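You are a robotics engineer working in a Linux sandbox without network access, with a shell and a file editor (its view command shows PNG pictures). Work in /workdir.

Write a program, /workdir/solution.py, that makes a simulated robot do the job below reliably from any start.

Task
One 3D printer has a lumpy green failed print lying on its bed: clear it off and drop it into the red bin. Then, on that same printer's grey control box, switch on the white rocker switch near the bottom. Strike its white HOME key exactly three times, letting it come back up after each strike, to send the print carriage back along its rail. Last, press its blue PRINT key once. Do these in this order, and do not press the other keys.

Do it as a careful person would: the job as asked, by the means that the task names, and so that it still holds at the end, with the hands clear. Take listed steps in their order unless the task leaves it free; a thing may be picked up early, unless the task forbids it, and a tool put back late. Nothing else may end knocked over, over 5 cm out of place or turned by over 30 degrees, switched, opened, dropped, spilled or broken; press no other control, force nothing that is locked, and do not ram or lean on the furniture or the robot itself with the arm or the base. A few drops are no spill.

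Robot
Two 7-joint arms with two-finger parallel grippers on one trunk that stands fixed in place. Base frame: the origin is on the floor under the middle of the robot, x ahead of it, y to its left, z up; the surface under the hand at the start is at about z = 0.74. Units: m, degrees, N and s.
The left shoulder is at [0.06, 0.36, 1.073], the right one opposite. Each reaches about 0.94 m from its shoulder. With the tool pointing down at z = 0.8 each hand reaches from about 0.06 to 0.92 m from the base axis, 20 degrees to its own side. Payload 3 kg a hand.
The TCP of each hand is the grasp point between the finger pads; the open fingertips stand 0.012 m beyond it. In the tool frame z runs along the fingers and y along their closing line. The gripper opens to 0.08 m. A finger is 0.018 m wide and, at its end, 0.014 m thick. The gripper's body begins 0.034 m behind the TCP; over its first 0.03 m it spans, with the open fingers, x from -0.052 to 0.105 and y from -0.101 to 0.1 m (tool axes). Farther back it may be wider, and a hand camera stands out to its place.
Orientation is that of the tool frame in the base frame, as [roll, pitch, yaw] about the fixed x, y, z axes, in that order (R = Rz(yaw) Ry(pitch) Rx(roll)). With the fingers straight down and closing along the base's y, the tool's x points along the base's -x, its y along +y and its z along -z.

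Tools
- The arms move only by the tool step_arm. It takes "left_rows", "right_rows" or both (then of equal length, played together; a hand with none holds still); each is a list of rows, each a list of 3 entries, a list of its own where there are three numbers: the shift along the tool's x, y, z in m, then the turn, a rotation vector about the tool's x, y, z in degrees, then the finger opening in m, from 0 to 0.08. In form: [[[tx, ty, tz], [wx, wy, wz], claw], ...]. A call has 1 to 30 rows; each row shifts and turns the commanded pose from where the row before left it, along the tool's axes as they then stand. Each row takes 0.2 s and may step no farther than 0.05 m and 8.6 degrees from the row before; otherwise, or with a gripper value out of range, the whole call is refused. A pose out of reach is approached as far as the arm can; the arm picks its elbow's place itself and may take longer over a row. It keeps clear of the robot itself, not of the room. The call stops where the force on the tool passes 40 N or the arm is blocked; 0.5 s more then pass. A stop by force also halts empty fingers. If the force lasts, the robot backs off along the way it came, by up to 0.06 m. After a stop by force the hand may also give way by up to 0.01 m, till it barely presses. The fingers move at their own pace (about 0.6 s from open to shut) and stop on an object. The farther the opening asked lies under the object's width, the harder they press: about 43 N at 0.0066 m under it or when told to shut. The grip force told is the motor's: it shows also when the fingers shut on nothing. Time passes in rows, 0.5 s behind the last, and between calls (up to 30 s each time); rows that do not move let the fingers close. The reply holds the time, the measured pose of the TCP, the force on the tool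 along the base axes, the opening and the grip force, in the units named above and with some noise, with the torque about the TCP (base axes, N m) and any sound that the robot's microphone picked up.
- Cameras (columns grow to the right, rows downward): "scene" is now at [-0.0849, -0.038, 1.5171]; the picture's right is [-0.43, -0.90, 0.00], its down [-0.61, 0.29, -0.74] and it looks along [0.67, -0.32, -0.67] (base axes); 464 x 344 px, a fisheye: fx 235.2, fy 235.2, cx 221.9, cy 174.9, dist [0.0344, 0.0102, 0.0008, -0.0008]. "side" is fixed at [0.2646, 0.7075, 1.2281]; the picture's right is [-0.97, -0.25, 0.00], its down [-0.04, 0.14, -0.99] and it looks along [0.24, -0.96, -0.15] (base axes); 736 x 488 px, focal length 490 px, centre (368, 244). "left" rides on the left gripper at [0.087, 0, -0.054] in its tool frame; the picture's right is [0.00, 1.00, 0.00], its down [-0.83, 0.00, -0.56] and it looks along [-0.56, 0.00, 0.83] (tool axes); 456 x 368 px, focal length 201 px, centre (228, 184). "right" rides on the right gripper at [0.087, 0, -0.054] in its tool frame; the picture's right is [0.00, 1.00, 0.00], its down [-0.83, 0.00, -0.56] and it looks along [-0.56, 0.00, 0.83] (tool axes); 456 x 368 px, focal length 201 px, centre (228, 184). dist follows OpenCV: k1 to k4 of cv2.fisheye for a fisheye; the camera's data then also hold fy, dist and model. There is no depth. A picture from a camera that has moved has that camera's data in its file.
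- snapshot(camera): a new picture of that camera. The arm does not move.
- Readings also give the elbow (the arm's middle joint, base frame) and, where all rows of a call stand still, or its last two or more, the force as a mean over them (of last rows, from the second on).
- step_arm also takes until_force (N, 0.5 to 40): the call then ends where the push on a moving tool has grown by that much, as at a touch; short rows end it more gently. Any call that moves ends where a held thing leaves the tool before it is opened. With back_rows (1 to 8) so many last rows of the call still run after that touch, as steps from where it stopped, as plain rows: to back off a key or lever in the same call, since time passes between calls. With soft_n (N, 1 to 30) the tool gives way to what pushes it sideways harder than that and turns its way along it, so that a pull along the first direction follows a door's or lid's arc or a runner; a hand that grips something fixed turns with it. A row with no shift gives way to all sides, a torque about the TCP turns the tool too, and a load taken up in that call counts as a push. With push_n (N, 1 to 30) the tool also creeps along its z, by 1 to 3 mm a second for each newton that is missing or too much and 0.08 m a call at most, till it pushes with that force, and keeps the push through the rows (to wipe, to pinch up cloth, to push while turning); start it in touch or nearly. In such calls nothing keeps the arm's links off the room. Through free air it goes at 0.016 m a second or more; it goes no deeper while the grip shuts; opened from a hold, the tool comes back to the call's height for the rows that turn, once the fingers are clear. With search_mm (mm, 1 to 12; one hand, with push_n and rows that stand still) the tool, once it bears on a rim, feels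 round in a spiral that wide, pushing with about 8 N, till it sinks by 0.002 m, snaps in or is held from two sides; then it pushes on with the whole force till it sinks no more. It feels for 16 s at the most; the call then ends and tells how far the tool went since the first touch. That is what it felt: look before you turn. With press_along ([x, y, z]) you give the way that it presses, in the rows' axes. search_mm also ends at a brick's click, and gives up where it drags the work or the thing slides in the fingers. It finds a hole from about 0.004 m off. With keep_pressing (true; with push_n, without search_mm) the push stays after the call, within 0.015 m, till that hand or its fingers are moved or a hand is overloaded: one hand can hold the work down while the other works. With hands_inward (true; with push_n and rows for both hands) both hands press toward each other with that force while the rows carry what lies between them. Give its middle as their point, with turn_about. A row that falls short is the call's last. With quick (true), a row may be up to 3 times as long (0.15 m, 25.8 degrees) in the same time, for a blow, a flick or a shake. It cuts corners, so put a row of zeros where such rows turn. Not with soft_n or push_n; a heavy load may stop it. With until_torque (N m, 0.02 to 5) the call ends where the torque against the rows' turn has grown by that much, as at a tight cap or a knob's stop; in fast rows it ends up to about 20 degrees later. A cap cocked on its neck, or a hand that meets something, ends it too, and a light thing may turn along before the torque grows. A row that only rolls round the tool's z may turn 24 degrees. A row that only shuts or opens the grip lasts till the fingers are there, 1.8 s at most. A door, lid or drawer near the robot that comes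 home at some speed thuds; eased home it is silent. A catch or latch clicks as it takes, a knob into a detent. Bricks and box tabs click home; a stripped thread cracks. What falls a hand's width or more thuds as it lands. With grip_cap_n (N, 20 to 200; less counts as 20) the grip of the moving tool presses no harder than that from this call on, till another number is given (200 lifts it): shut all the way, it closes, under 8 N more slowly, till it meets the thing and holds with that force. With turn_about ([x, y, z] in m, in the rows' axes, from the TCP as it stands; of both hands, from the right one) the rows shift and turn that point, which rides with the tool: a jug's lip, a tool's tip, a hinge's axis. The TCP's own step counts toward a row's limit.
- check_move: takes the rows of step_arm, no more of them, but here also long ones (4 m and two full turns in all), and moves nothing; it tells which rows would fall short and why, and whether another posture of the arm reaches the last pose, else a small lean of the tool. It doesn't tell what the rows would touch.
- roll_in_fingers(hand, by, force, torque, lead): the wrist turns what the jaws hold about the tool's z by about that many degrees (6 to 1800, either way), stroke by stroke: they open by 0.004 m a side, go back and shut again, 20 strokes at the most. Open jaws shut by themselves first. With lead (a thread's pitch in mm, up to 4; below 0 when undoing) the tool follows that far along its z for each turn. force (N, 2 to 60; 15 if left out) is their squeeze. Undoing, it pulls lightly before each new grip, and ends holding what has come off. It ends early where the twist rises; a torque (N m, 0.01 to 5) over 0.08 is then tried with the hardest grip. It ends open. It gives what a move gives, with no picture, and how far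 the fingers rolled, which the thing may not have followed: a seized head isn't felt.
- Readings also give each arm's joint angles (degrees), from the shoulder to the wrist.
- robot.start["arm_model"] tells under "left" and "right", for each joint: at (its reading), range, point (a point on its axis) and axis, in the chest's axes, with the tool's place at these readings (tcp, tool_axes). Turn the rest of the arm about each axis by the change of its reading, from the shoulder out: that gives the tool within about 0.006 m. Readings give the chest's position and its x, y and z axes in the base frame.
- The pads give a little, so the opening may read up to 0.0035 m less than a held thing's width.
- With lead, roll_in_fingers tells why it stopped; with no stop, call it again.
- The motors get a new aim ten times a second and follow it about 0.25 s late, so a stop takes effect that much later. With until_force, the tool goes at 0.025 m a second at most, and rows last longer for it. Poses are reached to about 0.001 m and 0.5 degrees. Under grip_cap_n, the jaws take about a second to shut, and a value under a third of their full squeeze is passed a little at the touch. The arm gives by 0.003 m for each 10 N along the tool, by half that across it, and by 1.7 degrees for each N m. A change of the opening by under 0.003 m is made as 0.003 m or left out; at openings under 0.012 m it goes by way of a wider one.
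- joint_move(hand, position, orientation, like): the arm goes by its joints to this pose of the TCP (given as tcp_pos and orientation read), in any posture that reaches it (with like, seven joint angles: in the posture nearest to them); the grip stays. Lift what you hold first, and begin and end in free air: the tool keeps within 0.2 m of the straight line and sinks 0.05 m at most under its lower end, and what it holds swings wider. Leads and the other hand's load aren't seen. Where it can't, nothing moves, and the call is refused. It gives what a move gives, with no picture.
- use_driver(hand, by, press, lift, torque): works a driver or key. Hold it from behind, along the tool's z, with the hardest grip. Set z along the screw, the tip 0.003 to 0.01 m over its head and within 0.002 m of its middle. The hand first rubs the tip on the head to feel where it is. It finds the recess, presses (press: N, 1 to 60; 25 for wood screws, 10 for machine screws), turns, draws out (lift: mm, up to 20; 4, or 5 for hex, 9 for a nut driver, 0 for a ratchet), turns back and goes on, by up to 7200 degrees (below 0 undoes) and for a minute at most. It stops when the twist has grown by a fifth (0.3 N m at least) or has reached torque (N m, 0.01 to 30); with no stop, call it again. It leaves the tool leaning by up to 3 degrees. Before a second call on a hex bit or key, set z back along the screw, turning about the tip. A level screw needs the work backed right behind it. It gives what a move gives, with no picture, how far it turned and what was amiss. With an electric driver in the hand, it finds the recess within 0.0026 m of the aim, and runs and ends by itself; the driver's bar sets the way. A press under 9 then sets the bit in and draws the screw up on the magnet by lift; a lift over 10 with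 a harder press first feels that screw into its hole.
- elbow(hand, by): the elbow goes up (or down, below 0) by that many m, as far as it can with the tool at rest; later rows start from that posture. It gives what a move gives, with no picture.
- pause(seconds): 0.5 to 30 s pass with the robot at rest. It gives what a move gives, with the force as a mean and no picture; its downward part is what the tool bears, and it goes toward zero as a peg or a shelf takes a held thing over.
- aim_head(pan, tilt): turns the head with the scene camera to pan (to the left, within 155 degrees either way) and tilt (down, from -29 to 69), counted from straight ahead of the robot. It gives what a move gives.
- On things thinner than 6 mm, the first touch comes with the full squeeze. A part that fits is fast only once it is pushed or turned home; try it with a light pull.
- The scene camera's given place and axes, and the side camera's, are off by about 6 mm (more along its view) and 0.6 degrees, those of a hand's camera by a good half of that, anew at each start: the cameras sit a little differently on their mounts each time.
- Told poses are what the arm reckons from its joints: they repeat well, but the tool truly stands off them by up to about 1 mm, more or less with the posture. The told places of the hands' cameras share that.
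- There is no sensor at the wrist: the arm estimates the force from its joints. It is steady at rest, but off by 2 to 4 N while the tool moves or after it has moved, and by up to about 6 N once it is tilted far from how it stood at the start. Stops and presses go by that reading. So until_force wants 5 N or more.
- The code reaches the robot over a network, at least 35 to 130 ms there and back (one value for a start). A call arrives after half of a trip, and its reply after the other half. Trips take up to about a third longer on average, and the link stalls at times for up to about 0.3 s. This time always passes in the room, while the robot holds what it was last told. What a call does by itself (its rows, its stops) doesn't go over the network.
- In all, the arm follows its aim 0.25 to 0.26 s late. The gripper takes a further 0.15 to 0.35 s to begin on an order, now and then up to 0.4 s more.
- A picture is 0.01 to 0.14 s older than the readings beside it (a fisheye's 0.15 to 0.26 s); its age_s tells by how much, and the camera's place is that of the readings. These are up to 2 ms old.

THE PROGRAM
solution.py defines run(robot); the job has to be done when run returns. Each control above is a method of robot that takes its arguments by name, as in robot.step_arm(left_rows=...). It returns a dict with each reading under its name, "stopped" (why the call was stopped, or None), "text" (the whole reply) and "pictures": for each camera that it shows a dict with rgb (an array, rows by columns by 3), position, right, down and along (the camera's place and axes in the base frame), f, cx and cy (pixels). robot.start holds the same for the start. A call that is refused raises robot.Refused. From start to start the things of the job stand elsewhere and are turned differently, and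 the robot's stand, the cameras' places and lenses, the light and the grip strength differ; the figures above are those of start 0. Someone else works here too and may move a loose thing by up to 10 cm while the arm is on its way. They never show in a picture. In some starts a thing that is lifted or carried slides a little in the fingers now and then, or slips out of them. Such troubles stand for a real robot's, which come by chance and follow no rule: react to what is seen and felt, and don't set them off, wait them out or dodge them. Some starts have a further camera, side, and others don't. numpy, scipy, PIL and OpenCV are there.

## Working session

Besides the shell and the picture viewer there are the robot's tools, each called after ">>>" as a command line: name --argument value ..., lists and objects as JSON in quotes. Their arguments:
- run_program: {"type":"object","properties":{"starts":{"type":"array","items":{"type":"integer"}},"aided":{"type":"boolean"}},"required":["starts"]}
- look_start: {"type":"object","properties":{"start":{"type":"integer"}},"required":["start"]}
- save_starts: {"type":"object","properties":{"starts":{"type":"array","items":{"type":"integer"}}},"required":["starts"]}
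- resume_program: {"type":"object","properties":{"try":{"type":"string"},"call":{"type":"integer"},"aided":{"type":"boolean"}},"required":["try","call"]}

Start 0 reads:
clock: 0.0
left_tcp_pos: [0.4598, 0.1546, 1.3405]
left_orientation: [-180.0, 0.0, 180.0]
left_contact_force: [0.0, 0.0, 0.0]
left_wrist_torque: [0.0, 0.0, 0.0]
left_width: 0.0801
left_grasp_force: 0.1
left_joint angles: [14.5, -15.3, 10.1, 95.0, 2.7, 100.1, 24.7]
left_elbow: [0.0511, 0.3471, 1.399]
right_tcp_pos: [0.459, -0.1568, 1.336]
right_orientation: [-179.9, -0.1, -180.0]
right_contact_force: [0.0, 0.0, 0.0]
right_wrist_torque: [0.0, 0.0, 0.0]
right_width: 0.0801
right_grasp_force: 0.1
right_joint angles: [16.4, -15.8, 8.4, 96.3, 2.3, 99.5, 24.9]
right_elbow: [0.0491, -0.3508, 1.3989]
chest position: [0.0001, 0.0, 1.073]
chest axes: [[1.0, 0.0, 0.0], [0.0, 1.0, 0.0], [0.0, 0.0, 1.0]]
head pan, tilt: [-25.7, 42.2]
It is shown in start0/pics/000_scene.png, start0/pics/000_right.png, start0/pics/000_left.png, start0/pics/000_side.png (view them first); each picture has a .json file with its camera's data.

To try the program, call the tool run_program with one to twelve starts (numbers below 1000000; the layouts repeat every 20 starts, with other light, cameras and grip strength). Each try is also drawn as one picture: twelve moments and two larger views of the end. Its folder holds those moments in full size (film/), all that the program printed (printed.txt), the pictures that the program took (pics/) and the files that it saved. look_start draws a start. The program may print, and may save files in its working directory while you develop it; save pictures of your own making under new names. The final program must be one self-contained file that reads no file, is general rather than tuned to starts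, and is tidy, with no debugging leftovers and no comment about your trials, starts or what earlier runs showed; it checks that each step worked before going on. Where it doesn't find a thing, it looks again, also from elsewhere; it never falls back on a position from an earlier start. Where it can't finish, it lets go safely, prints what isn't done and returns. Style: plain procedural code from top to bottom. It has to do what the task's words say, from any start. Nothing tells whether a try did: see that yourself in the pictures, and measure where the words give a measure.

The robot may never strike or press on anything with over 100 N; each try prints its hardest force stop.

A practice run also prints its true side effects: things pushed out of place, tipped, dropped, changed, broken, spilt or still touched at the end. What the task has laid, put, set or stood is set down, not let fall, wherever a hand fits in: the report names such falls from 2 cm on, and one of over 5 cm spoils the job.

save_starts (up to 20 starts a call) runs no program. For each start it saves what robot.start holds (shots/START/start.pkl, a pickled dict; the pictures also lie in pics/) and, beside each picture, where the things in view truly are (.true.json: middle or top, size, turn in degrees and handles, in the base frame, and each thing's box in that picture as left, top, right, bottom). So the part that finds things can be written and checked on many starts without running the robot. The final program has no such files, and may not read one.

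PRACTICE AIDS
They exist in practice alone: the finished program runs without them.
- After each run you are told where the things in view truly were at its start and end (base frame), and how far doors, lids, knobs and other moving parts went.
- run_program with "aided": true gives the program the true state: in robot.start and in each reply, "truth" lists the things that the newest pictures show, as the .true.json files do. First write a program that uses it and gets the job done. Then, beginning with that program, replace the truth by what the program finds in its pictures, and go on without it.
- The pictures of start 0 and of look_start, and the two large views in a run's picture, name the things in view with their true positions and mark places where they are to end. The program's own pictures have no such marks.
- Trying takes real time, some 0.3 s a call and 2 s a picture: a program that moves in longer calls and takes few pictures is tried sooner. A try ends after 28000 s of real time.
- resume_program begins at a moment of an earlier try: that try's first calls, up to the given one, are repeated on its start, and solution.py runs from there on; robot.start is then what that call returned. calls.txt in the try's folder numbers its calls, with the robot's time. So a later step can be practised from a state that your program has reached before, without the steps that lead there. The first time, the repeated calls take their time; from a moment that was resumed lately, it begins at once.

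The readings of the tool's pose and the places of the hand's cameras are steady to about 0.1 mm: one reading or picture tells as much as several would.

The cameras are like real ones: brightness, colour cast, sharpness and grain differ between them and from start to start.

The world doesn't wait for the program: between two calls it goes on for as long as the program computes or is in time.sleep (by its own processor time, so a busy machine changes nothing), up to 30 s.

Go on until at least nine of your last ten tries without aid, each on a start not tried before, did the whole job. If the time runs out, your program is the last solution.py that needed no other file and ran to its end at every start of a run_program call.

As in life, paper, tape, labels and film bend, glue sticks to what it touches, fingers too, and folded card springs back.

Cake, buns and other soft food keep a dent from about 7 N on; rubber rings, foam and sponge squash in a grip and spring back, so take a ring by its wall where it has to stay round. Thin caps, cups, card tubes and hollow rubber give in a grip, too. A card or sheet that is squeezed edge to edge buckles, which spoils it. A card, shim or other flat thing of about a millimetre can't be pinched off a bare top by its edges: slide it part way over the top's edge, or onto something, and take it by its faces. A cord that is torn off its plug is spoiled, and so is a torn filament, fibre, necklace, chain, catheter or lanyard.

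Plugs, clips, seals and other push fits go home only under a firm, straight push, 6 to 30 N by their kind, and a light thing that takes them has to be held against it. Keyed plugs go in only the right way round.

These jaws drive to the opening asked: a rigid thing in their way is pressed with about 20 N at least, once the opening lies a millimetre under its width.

```bash
cd /workdir; ls -laR . | head -50; cat start0/pics/*.json; nproc; free -g; python3 -V; pip list 2>/dev/null
```

```text
.:
total 16
drwxr-xr-x  4 agent agent 4096 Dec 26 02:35 .
drwxr-xr-x 22 root  root  4096 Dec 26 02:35 ..
drwxr-xr-x  2 agent agent 4096 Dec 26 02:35 pics
drwxr-xr-x  3 agent agent 4096 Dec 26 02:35 start0

./pics:
total 8
drwxr-xr-x 2 agent agent 4096 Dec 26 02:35 .
drwxr-xr-x 4 agent agent 4096 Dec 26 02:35 ..

./start0:
total 12
drwxr-xr-x 3 agent agent 4096 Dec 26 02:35 .
drwxr-xr-x 4 agent agent 4096 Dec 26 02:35 ..
drwxr-xr-x 2 agent agent 4096 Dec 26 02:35 pics

./start0/pics:
total 1196
drwxr-xr-x 2 agent agent   4096 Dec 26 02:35 .
drwxr-xr-x 3 agent agent   4096 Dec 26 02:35 ..
-rw-r--r-- 1 agent agent    197 Jan  1  1970 000_left.json
-rw-r--r-- 1 agent agent 264124 Jan  1  1970 000_left.png
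-rw-r--r-- 1 agent agent    197 Jan  1  1970 000_right.json
-rw-r--r-- 1 agent agent 233161 Jan  1  1970 000_right.png
-rw-r--r-- 1 agent agent    275 Jan  1  1970 000_scene.json
-rw-r--r-- 1 agent agent 214503 Jan  1  1970 000_scene.png
-rw-r--r-- 1 agent agent    197 Jan  1  1970 000_side.json
-rw-r--r-- 1 agent agent 481814 Jan  1  1970 000_side.png
{"position": [0.3724, 0.1548, 1.3941], "right": [0.0007, 1.0, -0.0006], "down": [0.8276, -0.0002, 0.5613], "along": [0.5613, -0.0009, -0.8276], "f": 201.3, "cx": 228.0, "cy": 184.0, "age_s": 0.019}{"position": [0.3718, -0.1567, 1.3897], "right": [0.0002, 1.0, -0.0009], "down": [0.8283, 0.0003, 0.5602], "along": [0.5602, -0.0008, -0.8283], "f": 201.3, "cx": 228.0, "cy": 184.0, "age_s": 0.027}{"position": [-0.0849, -0.038, 1.5171], "right": [-0.4335, -0.9011, 0.0], "down": [-0.6056, 0.2913, -0.7406], "along": [0.6673, -0.3211, -0.672], "f": 235.2, "cx": 221.9, "cy": 174.9, "fy": 235.2, "dist": [0.0344, 0.0102, 0.0008, -0.0008], "model": "fisheye", "age_s": 0.192}{"position": [0.2646, 0.7075, 1.2281], "right": [-0.9693, -0.246, 0.0], "down": [-0.0358, 0.1409, -0.9894], "along": [0.2434, -0.959, -0.1454], "f": 490.5, "cx": 368.0, "cy": 244.0, "age_s": 0.033}2
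               total        used        free      shared  buff/cache   available
Mem:               3           0           3           0           0           3
Swap:              0           0           0
Python 3.13.15
```

View /workdir/start0/pics/000_scene.png

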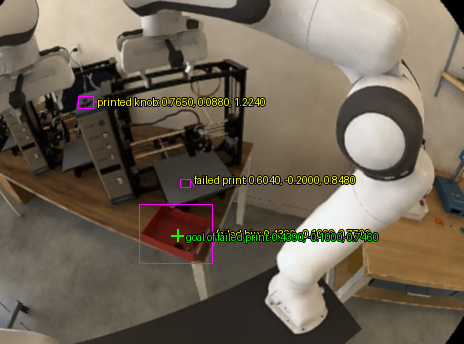

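View /workdir/start0/pics/000_right.png

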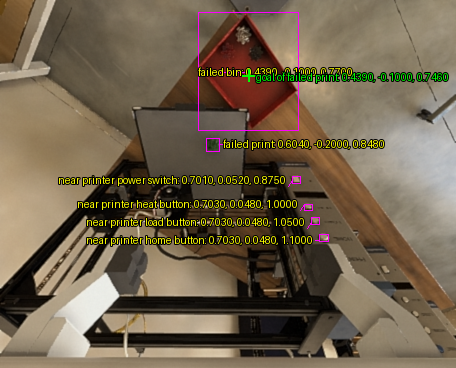

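View /workdir/start0/pics/000_left.png

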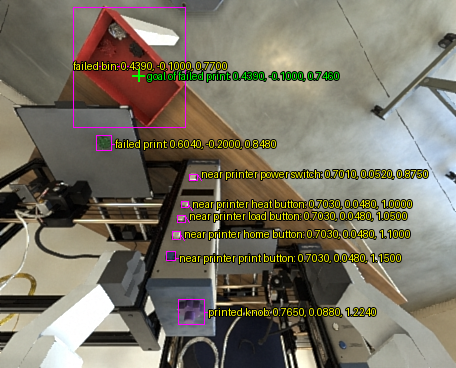

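View /workdir/start0/pics/000_side.png

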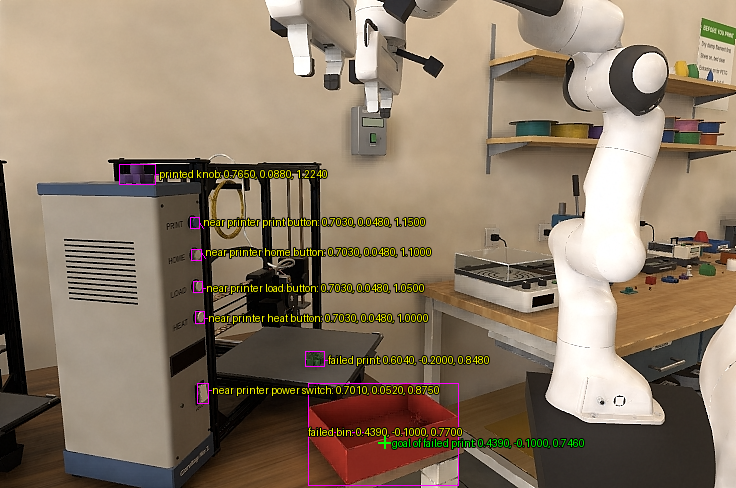

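>>> save_starts --starts '[0,1,2,3,4,5,6,7,8,9,10,11,12,13,14,15,16,17,18,19]'

```text
shots/0: start.pkl, pics/000_scene.true.json, pics/000_right.true.json, pics/000_left.true.json, pics/000_side.true.json
shots/1: start.pkl, pics/000_scene.true.json, pics/000_right.true.json, pics/000_left.true.json, pics/000_side.true.json
shots/2: start.pkl, pics/000_scene.true.json, pics/000_right.true.json, pics/000_left.true.json, pics/000_side.true.json
shots/3: start.pkl, pics/000_scene.true.json, pics/000_right.true.json, pics/000_left.true.json, pics/000_side.true.json
shots/4: start.pkl, pics/000_scene.true.json, pics/000_right.true.json, pics/000_left.true.json, pics/000_side.true.json
shots/5: start.pkl, pics/000_scene.true.json, pics/000_right.true.json, pics/000_left.true.json, pics/000_side.true.json
shots/6: start.pkl, pics/000_scene.true.json, pics/000_right.true.json, pics/000_left.true.json, pics/000_side.true.json
shots/7: start.pkl, pics/000_scene.true.json, pics/000_right.true.json, pics/000_left.true.json, pics/000_side.true.json
shots/8: start.pkl, pics/000_scene.true.json, pics/000_right.true.json, pics/000_left.true.json, pics/000_side.true.json
shots/9: start.pkl, pics/000_scene.true.json, pics/000_right.true.json, pics/000_left.true.json, pics/000_side.true.json
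shots/10: start.pkl, pics/000_scene.true.json, pics/000_right.true.json, pics/000_left.true.json, pics/000_side.true.json
shots/11: start.pkl, pics/000_scene.true.json, pics/000_right.true.json, pics/000_left.true.json, pics/000_side.true.json
shots/12: start.pkl, pics/000_scene.true.json, pics/000_right.true.json, pics/000_left.true.json, pics/000_side.true.json
shots/13: start.pkl, pics/000_scene.true.json, pics/000_right.true.json, pics/000_left.true.json, pics/000_side.true.json
shots/14: start.pkl, pics/000_scene.true.json, pics/000_right.true.json, pics/000_left.true.json, pics/000_side.true.json
shots/15: start.pkl, pics/000_scene.true.json, pics/000_right.true.json, pics/000_left.true.json, pics/000_side.true.json
shots/16: start.pkl, pics/000_scene.true.json, pics/000_right.true.json, pics/000_left.true.json, pics/000_side.true.json
shots/17: start.pkl, pics/000_scene.true.json, pics/000_right.true.json, pics/000_left.true.json, pics/000_side.true.json
shots/18: start.pkl, pics/000_scene.true.json, pics/000_right.true.json, pics/000_left.true.json, pics/000_side.true.json
shots/19: start.pkl, pics/000_scene.true.json, pics/000_right.true.json, pics/000_left.true.json, pics/000_side.true.json
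```

```bash
cd /workdir; cat > tab.py <<'E'
import pickle,json,glob,numpy as np,sys
for s in map(int,sys.argv[1:]):
    st=pickle.load(open(f'shots/{s}/start.pkl','rb'))
    T={}
    for f in glob.glob(f'shots/{s}/pics/*.true.json'):
        for t in json.load(open(f))['things']: T[t['name']]=t
    print('==',s,list(st['pictures']),st['left_tcp_pos'],st['right_tcp_pos'],st['head pan, tilt'],st['chest position'], [ (p['rgb'].shape[:2],p['f']) for p in st['pictures'].values()])
    for n,t in T.items():
        if 'load' in n or 'heat' in n: continue
        print('   ',n,t['centre'],t.get('size',''),t.get('yaw',''),t.get('axis',''),t.get('now',''))
E
python3 tab.py $(seq 0 19)
```

```text
== 0 ['scene', 'right', 'left', 'side'] [0.4598, 0.1546, 1.3405] [0.459, -0.1568, 1.336] [-25.7, 42.2] [0.0001, 0.0, 1.073] [((344, 464), 235.2), ((368, 456), 201.3), ((368, 456), 201.3), ((488, 736), 490.5)]
    failed print [0.604, -0.2, 0.848] [0.036, 0.036, 0.025] -45.0  
    failed bin [0.439, -0.1, 0.77] [0.16, 0.22, 0.06] -47.0  
    near printer power switch [0.701, 0.052, 0.875]   [-0.01, -1.0, 0.0] -7.0
    near printer home button [0.703, 0.048, 1.1]   [1.0, -0.01, 0.0] -0.0
    near printer print button [0.703, 0.048, 1.15]   [1.0, -0.01, 0.0] -0.0
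    printed knob [0.765, 0.088, 1.224] [0.046, 0.047, 0.028] -70.0  
== 1 ['scene', 'right', 'left', 'side'] [0.5816, 0.279, 1.3322] [0.4554, -0.168, 1.3728] [16.4, 37.0] [-0.0, 0.0001, 1.0729] [((344, 464), 235.2), ((368, 456), 201.3), ((368, 456), 201.3), ((488, 736), 458.4)]
    failed print [0.604, -0.129, 0.848] [0.036, 0.036, 0.025] -45.0  
    failed bin [0.492, -0.011, 0.77] [0.16, 0.22, 0.06] -45.0  
    near printer power switch [0.701, 0.123, 0.875]   [-0.01, -1.0, 0.0] -7.0
    near printer home button [0.703, 0.119, 1.1]   [1.0, -0.01, 0.0] -0.0
    near printer print button [0.703, 0.119, 1.15]   [1.0, -0.01, 0.0] -0.0
    printed knob [0.801, 0.15, 1.224] [0.046, 0.047, 0.028] -70.0  
== 2 ['scene', 'right', 'left', 'side'] [0.6195, 0.3212, 1.2929] [0.4405, -0.2033, 1.3747] [4.2, 23.1] [0.0001, 0.0, 1.073] [((344, 464), 235.2), ((368, 456), 201.3), ((368, 456), 201.3), ((488, 736), 436.8)]
    failed print [0.639, -0.165, 0.848] [0.036, 0.036, 0.025] -45.0  
    failed bin [0.527, -0.046, 0.77] [0.16, 0.22, 0.06] -45.0  
    near printer power switch [0.737, 0.087, 0.875]   [-0.01, -1.0, 0.0] -7.0
    near printer home button [0.738, 0.083, 1.1]   [1.0, -0.01, 0.0] -0.0
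    near printer print button [0.738, 0.083, 1.15]   [1.0, -0.01, 0.0] -0.0
    printed knob [0.838, 0.086, 1.224] [0.046, 0.047, 0.028] -70.0  
== 3 ['scene', 'right', 'left', 'side'] [0.4879, 0.3309, 1.286] [0.4728, -0.1094, 1.3219] [3.3, 55.8] [0.0001, -0.0, 1.073] [((344, 464), 235.2), ((368, 456), 201.3), ((368, 456), 201.3), ((488, 736), 527.8)]
    failed print [0.639, -0.094, 0.848] [0.036, 0.036, 0.025] -45.0  
    failed bin [0.528, 0.046, 0.77] [0.16, 0.22, 0.06] -56.0  
    near printer power switch [0.737, 0.158, 0.875]   [-0.01, -1.0, 0.0] -7.0
    near printer home button [0.738, 0.154, 1.1]   [1.0, -0.01, 0.0] -0.0
    near printer print button [0.738, 0.154, 1.15]   [1.0, -0.01, 0.0] -0.0
    printed knob [0.852, 0.202, 1.224] [0.046, 0.047, 0.028] -71.0  
== 4 ['scene', 'right', 'left', 'side'] [0.4498, 0.1821, 1.3828] [0.5614, -0.2602, 1.338] [-8.8, 45.8] [0.0, 0.0001, 1.0729] [((344, 464), 235.2), ((368, 456), 201.3), ((368, 456), 201.3), ((488, 736), 515.2)]
    failed print [0.569, -0.165, 0.848] [0.036, 0.036, 0.025] -45.0  
    failed bin [0.406, -0.107, 0.77] [0.16, 0.22, 0.06] -8.0  
    near printer power switch [0.666, 0.087, 0.875]   [-0.01, -1.0, 0.0] -7.0
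    near printer home button [0.668, 0.083, 1.1]   [1.0, -0.01, 0.0] -0.0
    near printer print button [0.668, 0.083, 1.15]   [1.0, -0.01, 0.0] -0.0
    near printer guide tube [0.778, -0.332, 1.101]    
    printed knob [0.738, 0.087, 1.224] [0.046, 0.047, 0.028] -71.0  
    filament coil [0.889, -0.409, 1.126] [0.16, 0.16, 0.014] -90.0  
    near printer gantry [0.742, -0.223, 0.945]   [0.0, 0.0, 1.0] -0.0
    near printer print head [0.718, -0.28, 0.933]   [-0.01, -1.0, 0.0] 0.2
== 5 ['scene', 'right', 'left', 'side'] [0.4791, 0.3128, 1.3597] [0.4778, -0.0836, 1.316] [10.0, 40.0] [0.0001, 0.0001, 1.0731] [((344, 464), 235.2), ((368, 456), 201.3), ((368, 456), 201.3), ((488, 736), 533.9)]
    failed print [0.569, -0.094, 0.848] [0.036, 0.036, 0.025] -45.0  
    failed bin [0.457, 0.024, 0.77] [0.16, 0.22, 0.06] -45.0  
    near printer power switch [0.666, 0.158, 0.875]   [-0.01, -1.0, 0.0] -7.0
    near printer home button [0.668, 0.154, 1.1]   [1.0, -0.01, 0.0] -0.0
    near printer print button [0.668, 0.154, 1.15]   [1.0, -0.01, 0.0] -0.0
    printed knob [0.732, 0.192, 1.224] [0.046, 0.047, 0.028] -70.0  
    near printer guide tube [0.778, -0.261, 1.101]    
== 6 ['scene', 'right', 'left', 'side'] [0.4777, 0.2438, 1.389] [0.5474, -0.2321, 1.3211] [-16.0, 49.6] [0.0002, 0.0, 1.0728] [((344, 464), 235.2), ((368, 456), 201.3), ((368, 456), 201.3), ((488, 736), 487.6)]
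    failed print [0.569, -0.165, 0.848] [0.036, 0.036, 0.025] -45.0  
    failed bin [0.457, -0.046, 0.77] [0.16, 0.22, 0.06] -45.0  
    near printer power switch [0.666, 0.087, 0.875]   [-0.01, -1.0, 0.0] -7.0
    near printer home button [0.668, 0.083, 1.1]   [1.0, -0.01, 0.0] -0.0
    near printer print button [0.668, 0.083, 1.15]   [1.0, -0.01, 0.0] -0.0
    near printer guide tube [0.778, -0.332, 1.101]    
    printed knob [0.776, 0.125, 1.224] [0.046, 0.047, 0.028] -71.0  
    near printer gantry [0.742, -0.223, 0.945]   [0.0, 0.0, 1.0] -0.0
    near printer print head [0.718, -0.28, 0.933]   [-0.01, -1.0, 0.0] 0.2
    filament coil [0.889, -0.409, 1.126] [0.16, 0.16, 0.014] -90.0  
== 7 ['scene', 'right', 'left', 'side'] [0.4812, 0.2557, 1.3423] [0.4666, -0.1319, 1.3855] [-9.5, 36.0] [-0.0, 0.0001, 1.073] [((344, 464), 235.2), ((368, 456), 201.3), ((368, 456), 201.3), ((488, 736), 502.8)]
    failed print [0.604, -0.129, 0.848] [0.036, 0.036, 0.025] -45.0  
    failed bin [0.492, -0.011, 0.77] [0.16, 0.22, 0.06] -45.0  
    near printer power switch [0.701, 0.123, 0.875]   [-0.01, -1.0, 0.0] -7.0
    near printer home button [0.703, 0.119, 1.1]   [1.0, -0.01, 0.0] -0.0
    near printer print button [0.703, 0.119, 1.15]   [1.0, -0.01, 0.0] -0.0
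    printed knob [0.764, 0.16, 1.224] [0.046, 0.047, 0.028] -70.0  
== 8 ['scene', 'right', 'left', 'side'] [0.4865, 0.2484, 1.3317] [0.5669, -0.2614, 1.3323] [18.8, 52.4] [0.0, -0.0001, 1.0729] [((344, 464), 235.2), ((368, 456), 201.3), ((368, 456), 201.3), ((488, 736), 498.9)]
    failed print [0.569, -0.164, 0.848] [0.036, 0.036, 0.025] -45.0  
    failed bin [0.457, -0.046, 0.77] [0.16, 0.22, 0.06] -45.0  
    near printer power switch [0.666, 0.088, 0.875]   [-0.01, -1.0, 0.0] -7.0
    near printer home button [0.667, 0.084, 1.1]   [1.0, -0.01, 0.0] -0.0
    near printer print button [0.667, 0.084, 1.15]   [1.0, -0.01, 0.0] -0.0
    printed knob [0.731, 0.122, 1.224] [0.046, 0.047, 0.028] -70.0  
    near printer guide tube [0.778, -0.332, 1.101]    
    filament coil [0.89, -0.408, 1.126] [0.16, 0.16, 0.014] -90.0  
    near printer gantry [0.742, -0.223, 0.945]   [0.0, 0.0, 1.0] -0.0
    near printer print head [0.718, -0.28, 0.933]   [-0.01, -1.0, 0.0] 0.2
== 9 ['scene', 'right', 'left', 'side'] [0.6108, 0.3291, 1.3041] [0.4762, -0.0929, 1.3393] [13.5, 40.6] [0.0001, -0.0001, 1.0731] [((344, 464), 235.2), ((368, 456), 201.3), ((368, 456), 201.3), ((488, 736), 531.4)]
    failed print [0.569, -0.094, 0.848] [0.036, 0.036, 0.025] -45.0  
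    failed bin [0.457, 0.024, 0.77] [0.16, 0.22, 0.06] -45.0  
    near printer power switch [0.666, 0.158, 0.875]   [-0.01, -1.0, 0.0] -7.0
    near printer home button [0.668, 0.154, 1.1]   [1.0, -0.01, 0.0] -0.0
    near printer print button [0.668, 0.154, 1.15]   [1.0, -0.01, 0.0] -0.0
    printed knob [0.782, 0.202, 1.224] [0.046, 0.047, 0.028] -71.0  
    near printer guide tube [0.778, -0.261, 1.101]    
== 10 ['scene', 'right', 'left', 'side'] [0.4586, 0.3218, 1.3226] [0.4706, -0.1181, 1.3722] [-15.2, 44.1] [-0.0002, 0.0001, 1.073] [((344, 464), 235.2), ((368, 456), 201.3), ((368, 456), 201.3), ((488, 736), 547.2)]
    failed print [0.604, -0.059, 0.848] [0.036, 0.036, 0.025] -45.0  
    failed bin [0.472, 0.054, 0.77] [0.16, 0.22, 0.06] -67.0  
    near printer power switch [0.701, 0.193, 0.875]   [-0.01, -1.0, 0.0] -7.0
    near printer home button [0.703, 0.189, 1.1]   [1.0, -0.01, 0.0] -0.0
    near printer print button [0.703, 0.189, 1.15]   [1.0, -0.01, 0.0] -0.0
    printed knob [0.757, 0.238, 1.224] [0.046, 0.047, 0.028] -70.0  
== 11 ['scene', 'right', 'left', 'side'] [0.4243, 0.2954, 1.2832] [0.4803, -0.0648, 1.291] [20.2, 53.8] [-0.0, -0.0, 1.0728] [((344, 464), 235.2), ((368, 456), 201.3), ((368, 456), 201.3), ((488, 736), 499.1)]
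    failed print [0.604, -0.059, 0.848] [0.036, 0.036, 0.025] -45.0  
    failed bin [0.474, 0.095, 0.77] [0.16, 0.22, 0.06] -46.0  
    near printer power switch [0.701, 0.193, 0.875]   [-0.01, -1.0, 0.0] -7.0
    near printer home button [0.703, 0.189, 1.1]   [1.0, -0.01, 0.0] -0.0
    near printer print button [0.703, 0.189, 1.15]   [1.0, -0.01, 0.0] -0.0
    printed knob [0.758, 0.236, 1.224] [0.046, 0.047, 0.028] -70.0  
    near printer guide tube [0.814, -0.226, 1.101]    
== 12 ['scene', 'right', 'left', 'side'] [0.416, 0.3011, 1.3574] [0.4092, -0.0319, 1.3522] [-16.5, 43.8] [0.0, -0.0001, 1.0731] [((344, 464), 235.2), ((368, 456), 201.3), ((368, 456), 201.3), ((488, 736), 515.4)]
    failed print [0.604, -0.059, 0.848] [0.036, 0.036, 0.025] -45.0  
    failed bin [0.478, 0.048, 0.77] [0.16, 0.22, 0.06] -28.0  
    near printer power switch [0.701, 0.193, 0.875]   [-0.01, -1.0, 0.0] -7.0
    near printer home button [0.703, 0.189, 1.1]   [1.0, -0.01, 0.0] -0.0
    near printer print button [0.703, 0.189, 1.15]   [1.0, -0.01, 0.0] -0.0
    printed knob [0.813, 0.233, 1.224] [0.046, 0.047, 0.028] -71.0  
== 13 ['scene', 'right', 'left', 'side'] [0.4791, 0.2001, 1.3643] [0.5123, -0.2002, 1.3247] [-13.2, 41.7] [-0.0001, 0.0, 1.073] [((344, 464), 235.2), ((368, 456), 201.3), ((368, 456), 201.3), ((488, 736), 592.6)]
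    failed print [0.604, -0.2, 0.848] [0.036, 0.036, 0.025] -45.0  
    failed bin [0.492, -0.082, 0.77] [0.16, 0.22, 0.06] -45.0  
    near printer power switch [0.701, 0.052, 0.875]   [-0.01, -1.0, 0.0] -7.0
    near printer home button [0.703, 0.048, 1.1]   [1.0, -0.01, 0.0] -0.0
    near printer print button [0.703, 0.048, 1.15]   [1.0, -0.01, 0.0] -0.0
    printed knob [0.772, 0.05, 1.224] [0.046, 0.047, 0.028] -71.0  
    near printer guide tube [0.814, -0.367, 1.101]    
== 14 ['scene', 'right', 'left', 'side'] [0.502, 0.3135, 1.3853] [0.4737, -0.1043, 1.2926] [4.0, 30.1] [-0.0, 0.0, 1.0729] [((344, 464), 235.2), ((368, 456), 201.3), ((368, 456), 201.3), ((488, 736), 518.3)]
    failed print [0.604, -0.129, 0.848] [0.036, 0.036, 0.025] -45.0  
    failed bin [0.47, 0.006, 0.77] [0.16, 0.22, 0.06] -54.0  
    near printer power switch [0.701, 0.123, 0.875]   [-0.01, -1.0, 0.0] -7.0
    near printer home button [0.703, 0.119, 1.1]   [1.0, -0.01, 0.0] -0.0
    near printer print button [0.703, 0.119, 1.15]   [1.0, -0.01, 0.0] -0.0
    printed knob [0.804, 0.154, 1.224] [0.046, 0.047, 0.028] -70.0  
    near printer guide tube [0.814, -0.297, 1.101]    
== 15 ['scene', 'right', 'left', 'side'] [0.5275, 0.343, 1.294] [0.4762, -0.0929, 1.3112] [9.0, 52.7] [0.0, 0.0, 1.0731] [((344, 464), 235.2), ((368, 456), 201.3), ((368, 456), 201.3), ((488, 736), 517.3)]
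    failed print [0.604, -0.129, 0.848] [0.036, 0.036, 0.025] -45.0  
    failed bin [0.446, -0.046, 0.77] [0.16, 0.22, 0.06] -38.0  
    near printer power switch [0.701, 0.123, 0.875]   [-0.01, -1.0, 0.0] -7.0
    near printer home button [0.703, 0.119, 1.1]   [1.0, -0.01, 0.0] -0.0
    near printer print button [0.703, 0.119, 1.15]   [1.0, -0.01, 0.0] -0.0
    printed knob [0.804, 0.154, 1.224] [0.046, 0.047, 0.028] -70.0  
    near printer guide tube [0.814, -0.297, 1.101]    
== 16 ['scene', 'right', 'left', 'side'] [0.5296, 0.3213, 1.2838] [0.467, -0.1329, 1.317] [-18.0, 34.4] [-0.0, -0.0, 1.0728] [((344, 464), 235.2), ((368, 456), 201.3), ((368, 456), 201.3), ((488, 736), 670.4)]
    failed print [0.569, -0.165, 0.848] [0.036, 0.036, 0.025] -45.0  
    failed bin [0.457, -0.046, 0.77] [0.16, 0.22, 0.06] -45.0  
    near printer power switch [0.666, 0.087, 0.875]   [-0.01, -1.0, 0.0] -7.0
    near printer home button [0.668, 0.083, 1.1]   [1.0, -0.01, 0.0] -0.0
    near printer print button [0.668, 0.083, 1.15]   [1.0, -0.01, 0.0] -0.0
    printed knob [0.772, 0.121, 1.224] [0.046, 0.047, 0.028] -71.0  
    near printer guide tube [0.778, -0.332, 1.101]    
== 17 ['scene', 'right', 'left', 'side'] [0.4347, 0.2158, 1.37] [0.4717, -0.2049, 1.3872] [-29.0, 37.1] [0.0001, -0.0002, 1.0729] [((344, 464), 235.2), ((368, 456), 201.3), ((368, 456), 201.3), ((488, 736), 513.3)]
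    failed print [0.569, -0.164, 0.848] [0.036, 0.036, 0.025] -45.0  
    failed bin [0.42, -0.083, 0.77] [0.16, 0.22, 0.06] -12.0  
    near printer power switch [0.666, 0.088, 0.875]   [-0.01, -1.0, 0.0] -7.0
    near printer home button [0.667, 0.084, 1.1]   [1.0, -0.01, 0.0] -0.0
    near printer print button [0.667, 0.084, 1.15]   [1.0, -0.01, 0.0] -0.0
    printed knob [0.78, 0.129, 1.224] [0.046, 0.047, 0.028] -70.0  
    near printer guide tube [0.778, -0.332, 1.101]    
== 18 ['scene', 'right', 'left', 'side'] [0.5561, 0.246, 1.3001] [0.5223, -0.237, 1.287] [-21.7, 32.8] [-0.0, 0.0002, 1.073] [((344, 464), 235.2), ((368, 456), 201.3), ((368, 456), 201.3), ((488, 736), 497.3)]
    failed print [0.569, -0.165, 0.848] [0.036, 0.036, 0.025] -45.0  
    failed bin [0.457, -0.046, 0.77] [0.16, 0.22, 0.06] -45.0  
    near printer power switch [0.666, 0.087, 0.875]   [-0.01, -1.0, 0.0] -7.0
    near printer home button [0.668, 0.083, 1.1]   [1.0, -0.01, 0.0] -0.0
    near printer print button [0.668, 0.083, 1.15]   [1.0, -0.01, 0.0] -0.0
    printed knob [0.778, 0.127, 1.224] [0.046, 0.047, 0.028] -71.0  
    near printer guide tube [0.778, -0.332, 1.101]    
    near printer print head [0.718, -0.28, 0.933]   [-0.01, -1.0, 0.0] 0.2
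    near printer gantry [0.742, -0.223, 0.945]   [0.0, 0.0, 1.0] -0.0
    filament coil [0.889, -0.409, 1.126] [0.16, 0.16, 0.014] -90.0  
    near printer cable loom [0.857, -0.153, 1.005]    
== 19 ['scene', 'right', 'left', 'side'] [0.4907, 0.2517, 1.3346] [0.4573, -0.163, 1.3557] [29.8, 50.9] [-0.0002, 0.0001, 1.0731] [((344, 464), 235.2), ((368, 456), 201.3), ((368, 456), 201.3), ((488, 736), 501.2)]
    failed print [0.604, -0.129, 0.848] [0.036, 0.036, 0.025] -45.0  
    failed bin [0.529, 0.023, 0.77] [0.16, 0.22, 0.06] -51.0  
    near printer power switch [0.701, 0.123, 0.875]   [-0.01, -1.0, 0.0] -7.0
    near printer home button [0.703, 0.119, 1.1]   [1.0, -0.01, 0.0] -0.0
    near printer print button [0.703, 0.119, 1.15]   [1.0, -0.01, 0.0] -0.0
    printed knob [0.797, 0.147, 1.224] [0.046, 0.047, 0.028] -70.0  
```

```bash
cd /workdir; mkdir -p v; cat > mont.py <<'E'
import pickle,cv2,numpy as np,sys
cam=sys.argv[1]; out=sys.argv[2]; ss=list(map(int,sys.argv[3:]))
ims=[]
for s in ss:
    st=pickle.load(open(f'shots/{s}/start.pkl','rb'))
    if cam not in st['pictures']: continue
    im=cv2.resize(st['pictures'][cam]['rgb'][:,:,::-1],(456,360))
    cv2.putText(im,str(s),(5,20),0,0.7,(0,255,255),2)
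    ims.append(im)
while len(ims)%4: ims.append(np.zeros_like(ims[0]))
cv2.imwrite(out,np.vstack([np.hstack(ims[i:i+4]) for i in range(0,len(ims),4)]))
E
python3 mont.py scene v/a.png $(seq 0 11); python3 mont.py right v/b.png $(seq 0 11); python3 mont.py left v/c.png $(seq 0 11)
```

```text
(no output)
```

View /workdir/v/a.png

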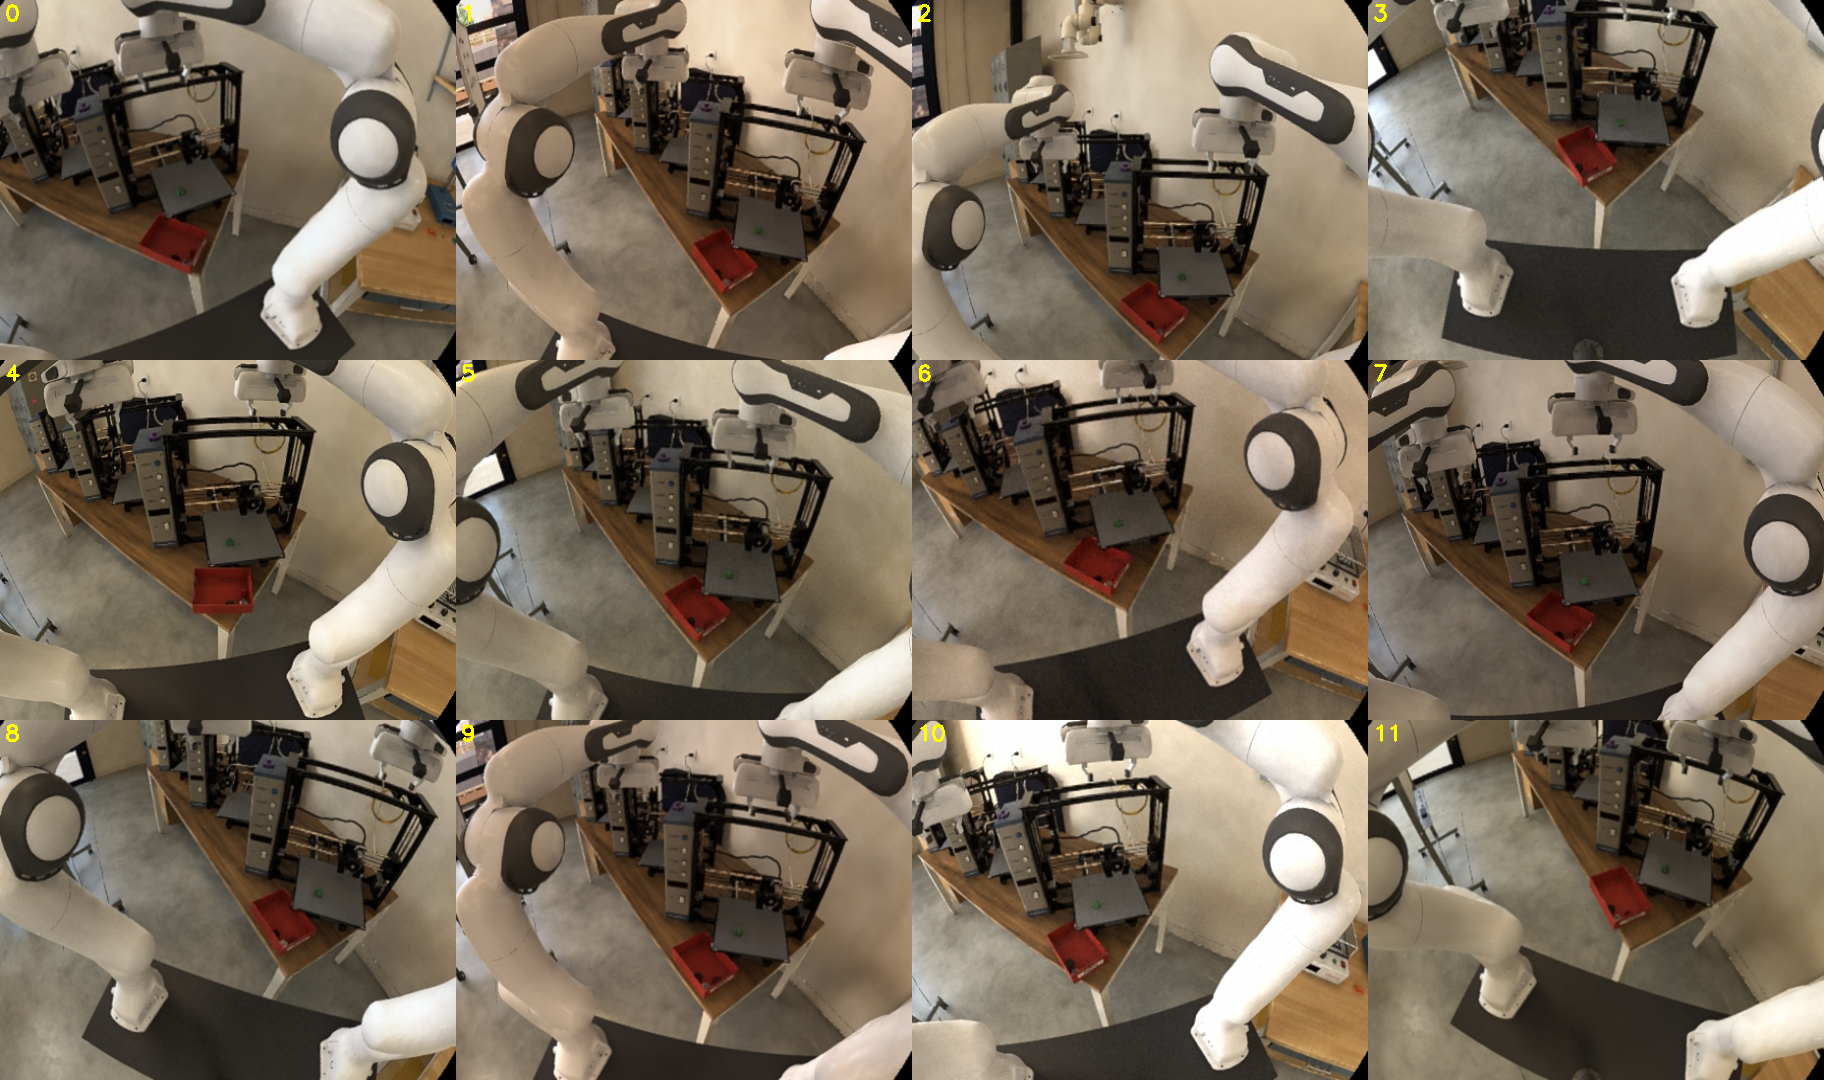

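View /workdir/v/b.png

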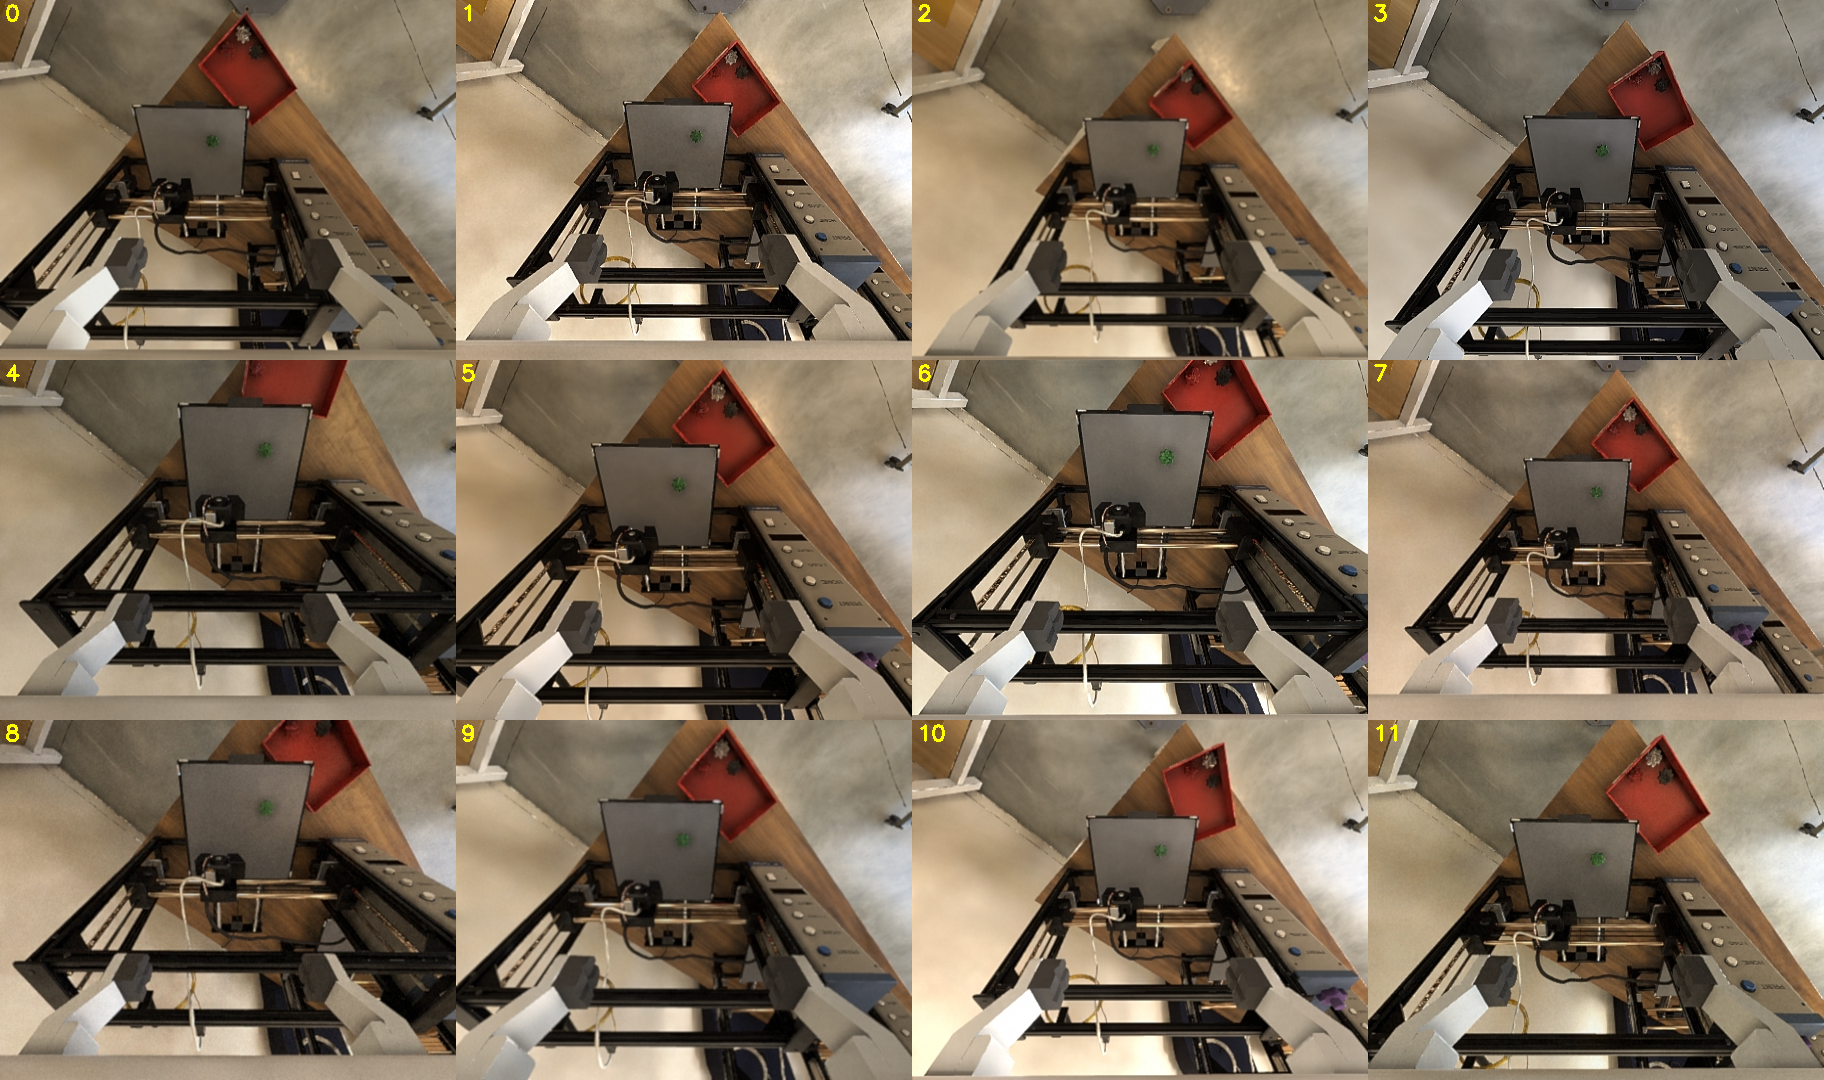

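View /workdir/v/c.png

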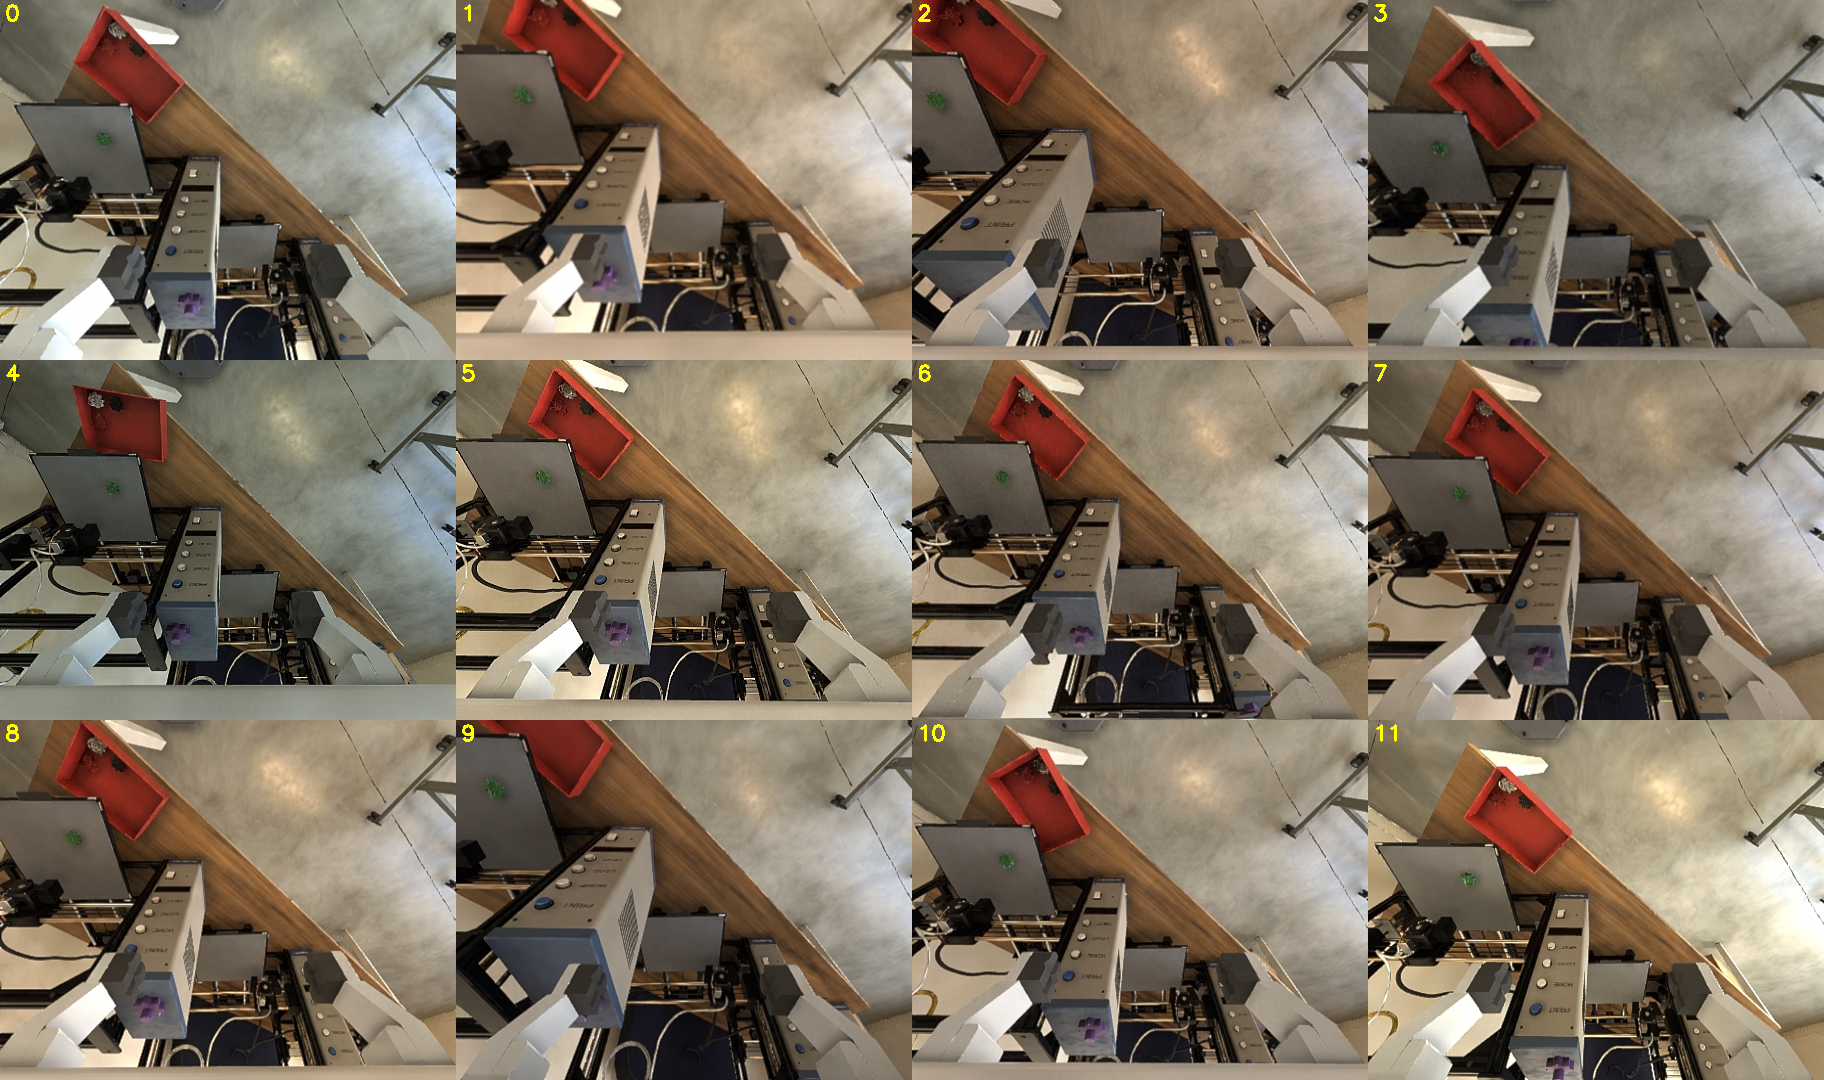

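```bash
cd /workdir; python3 mont.py side v/a.png $(seq 0 11); python3 - <<'E'
import pickle,cv2,numpy as np
st=pickle.load(open('shots/16/start.pkl','rb'))
im=st['pictures']['side']['rgb'][:,:,::-1]
cv2.imwrite('v/b.png',cv2.resize(im,None,fx=2,fy=2,interpolation=cv2.INTER_CUBIC))
E
```

```text
(no output)
```

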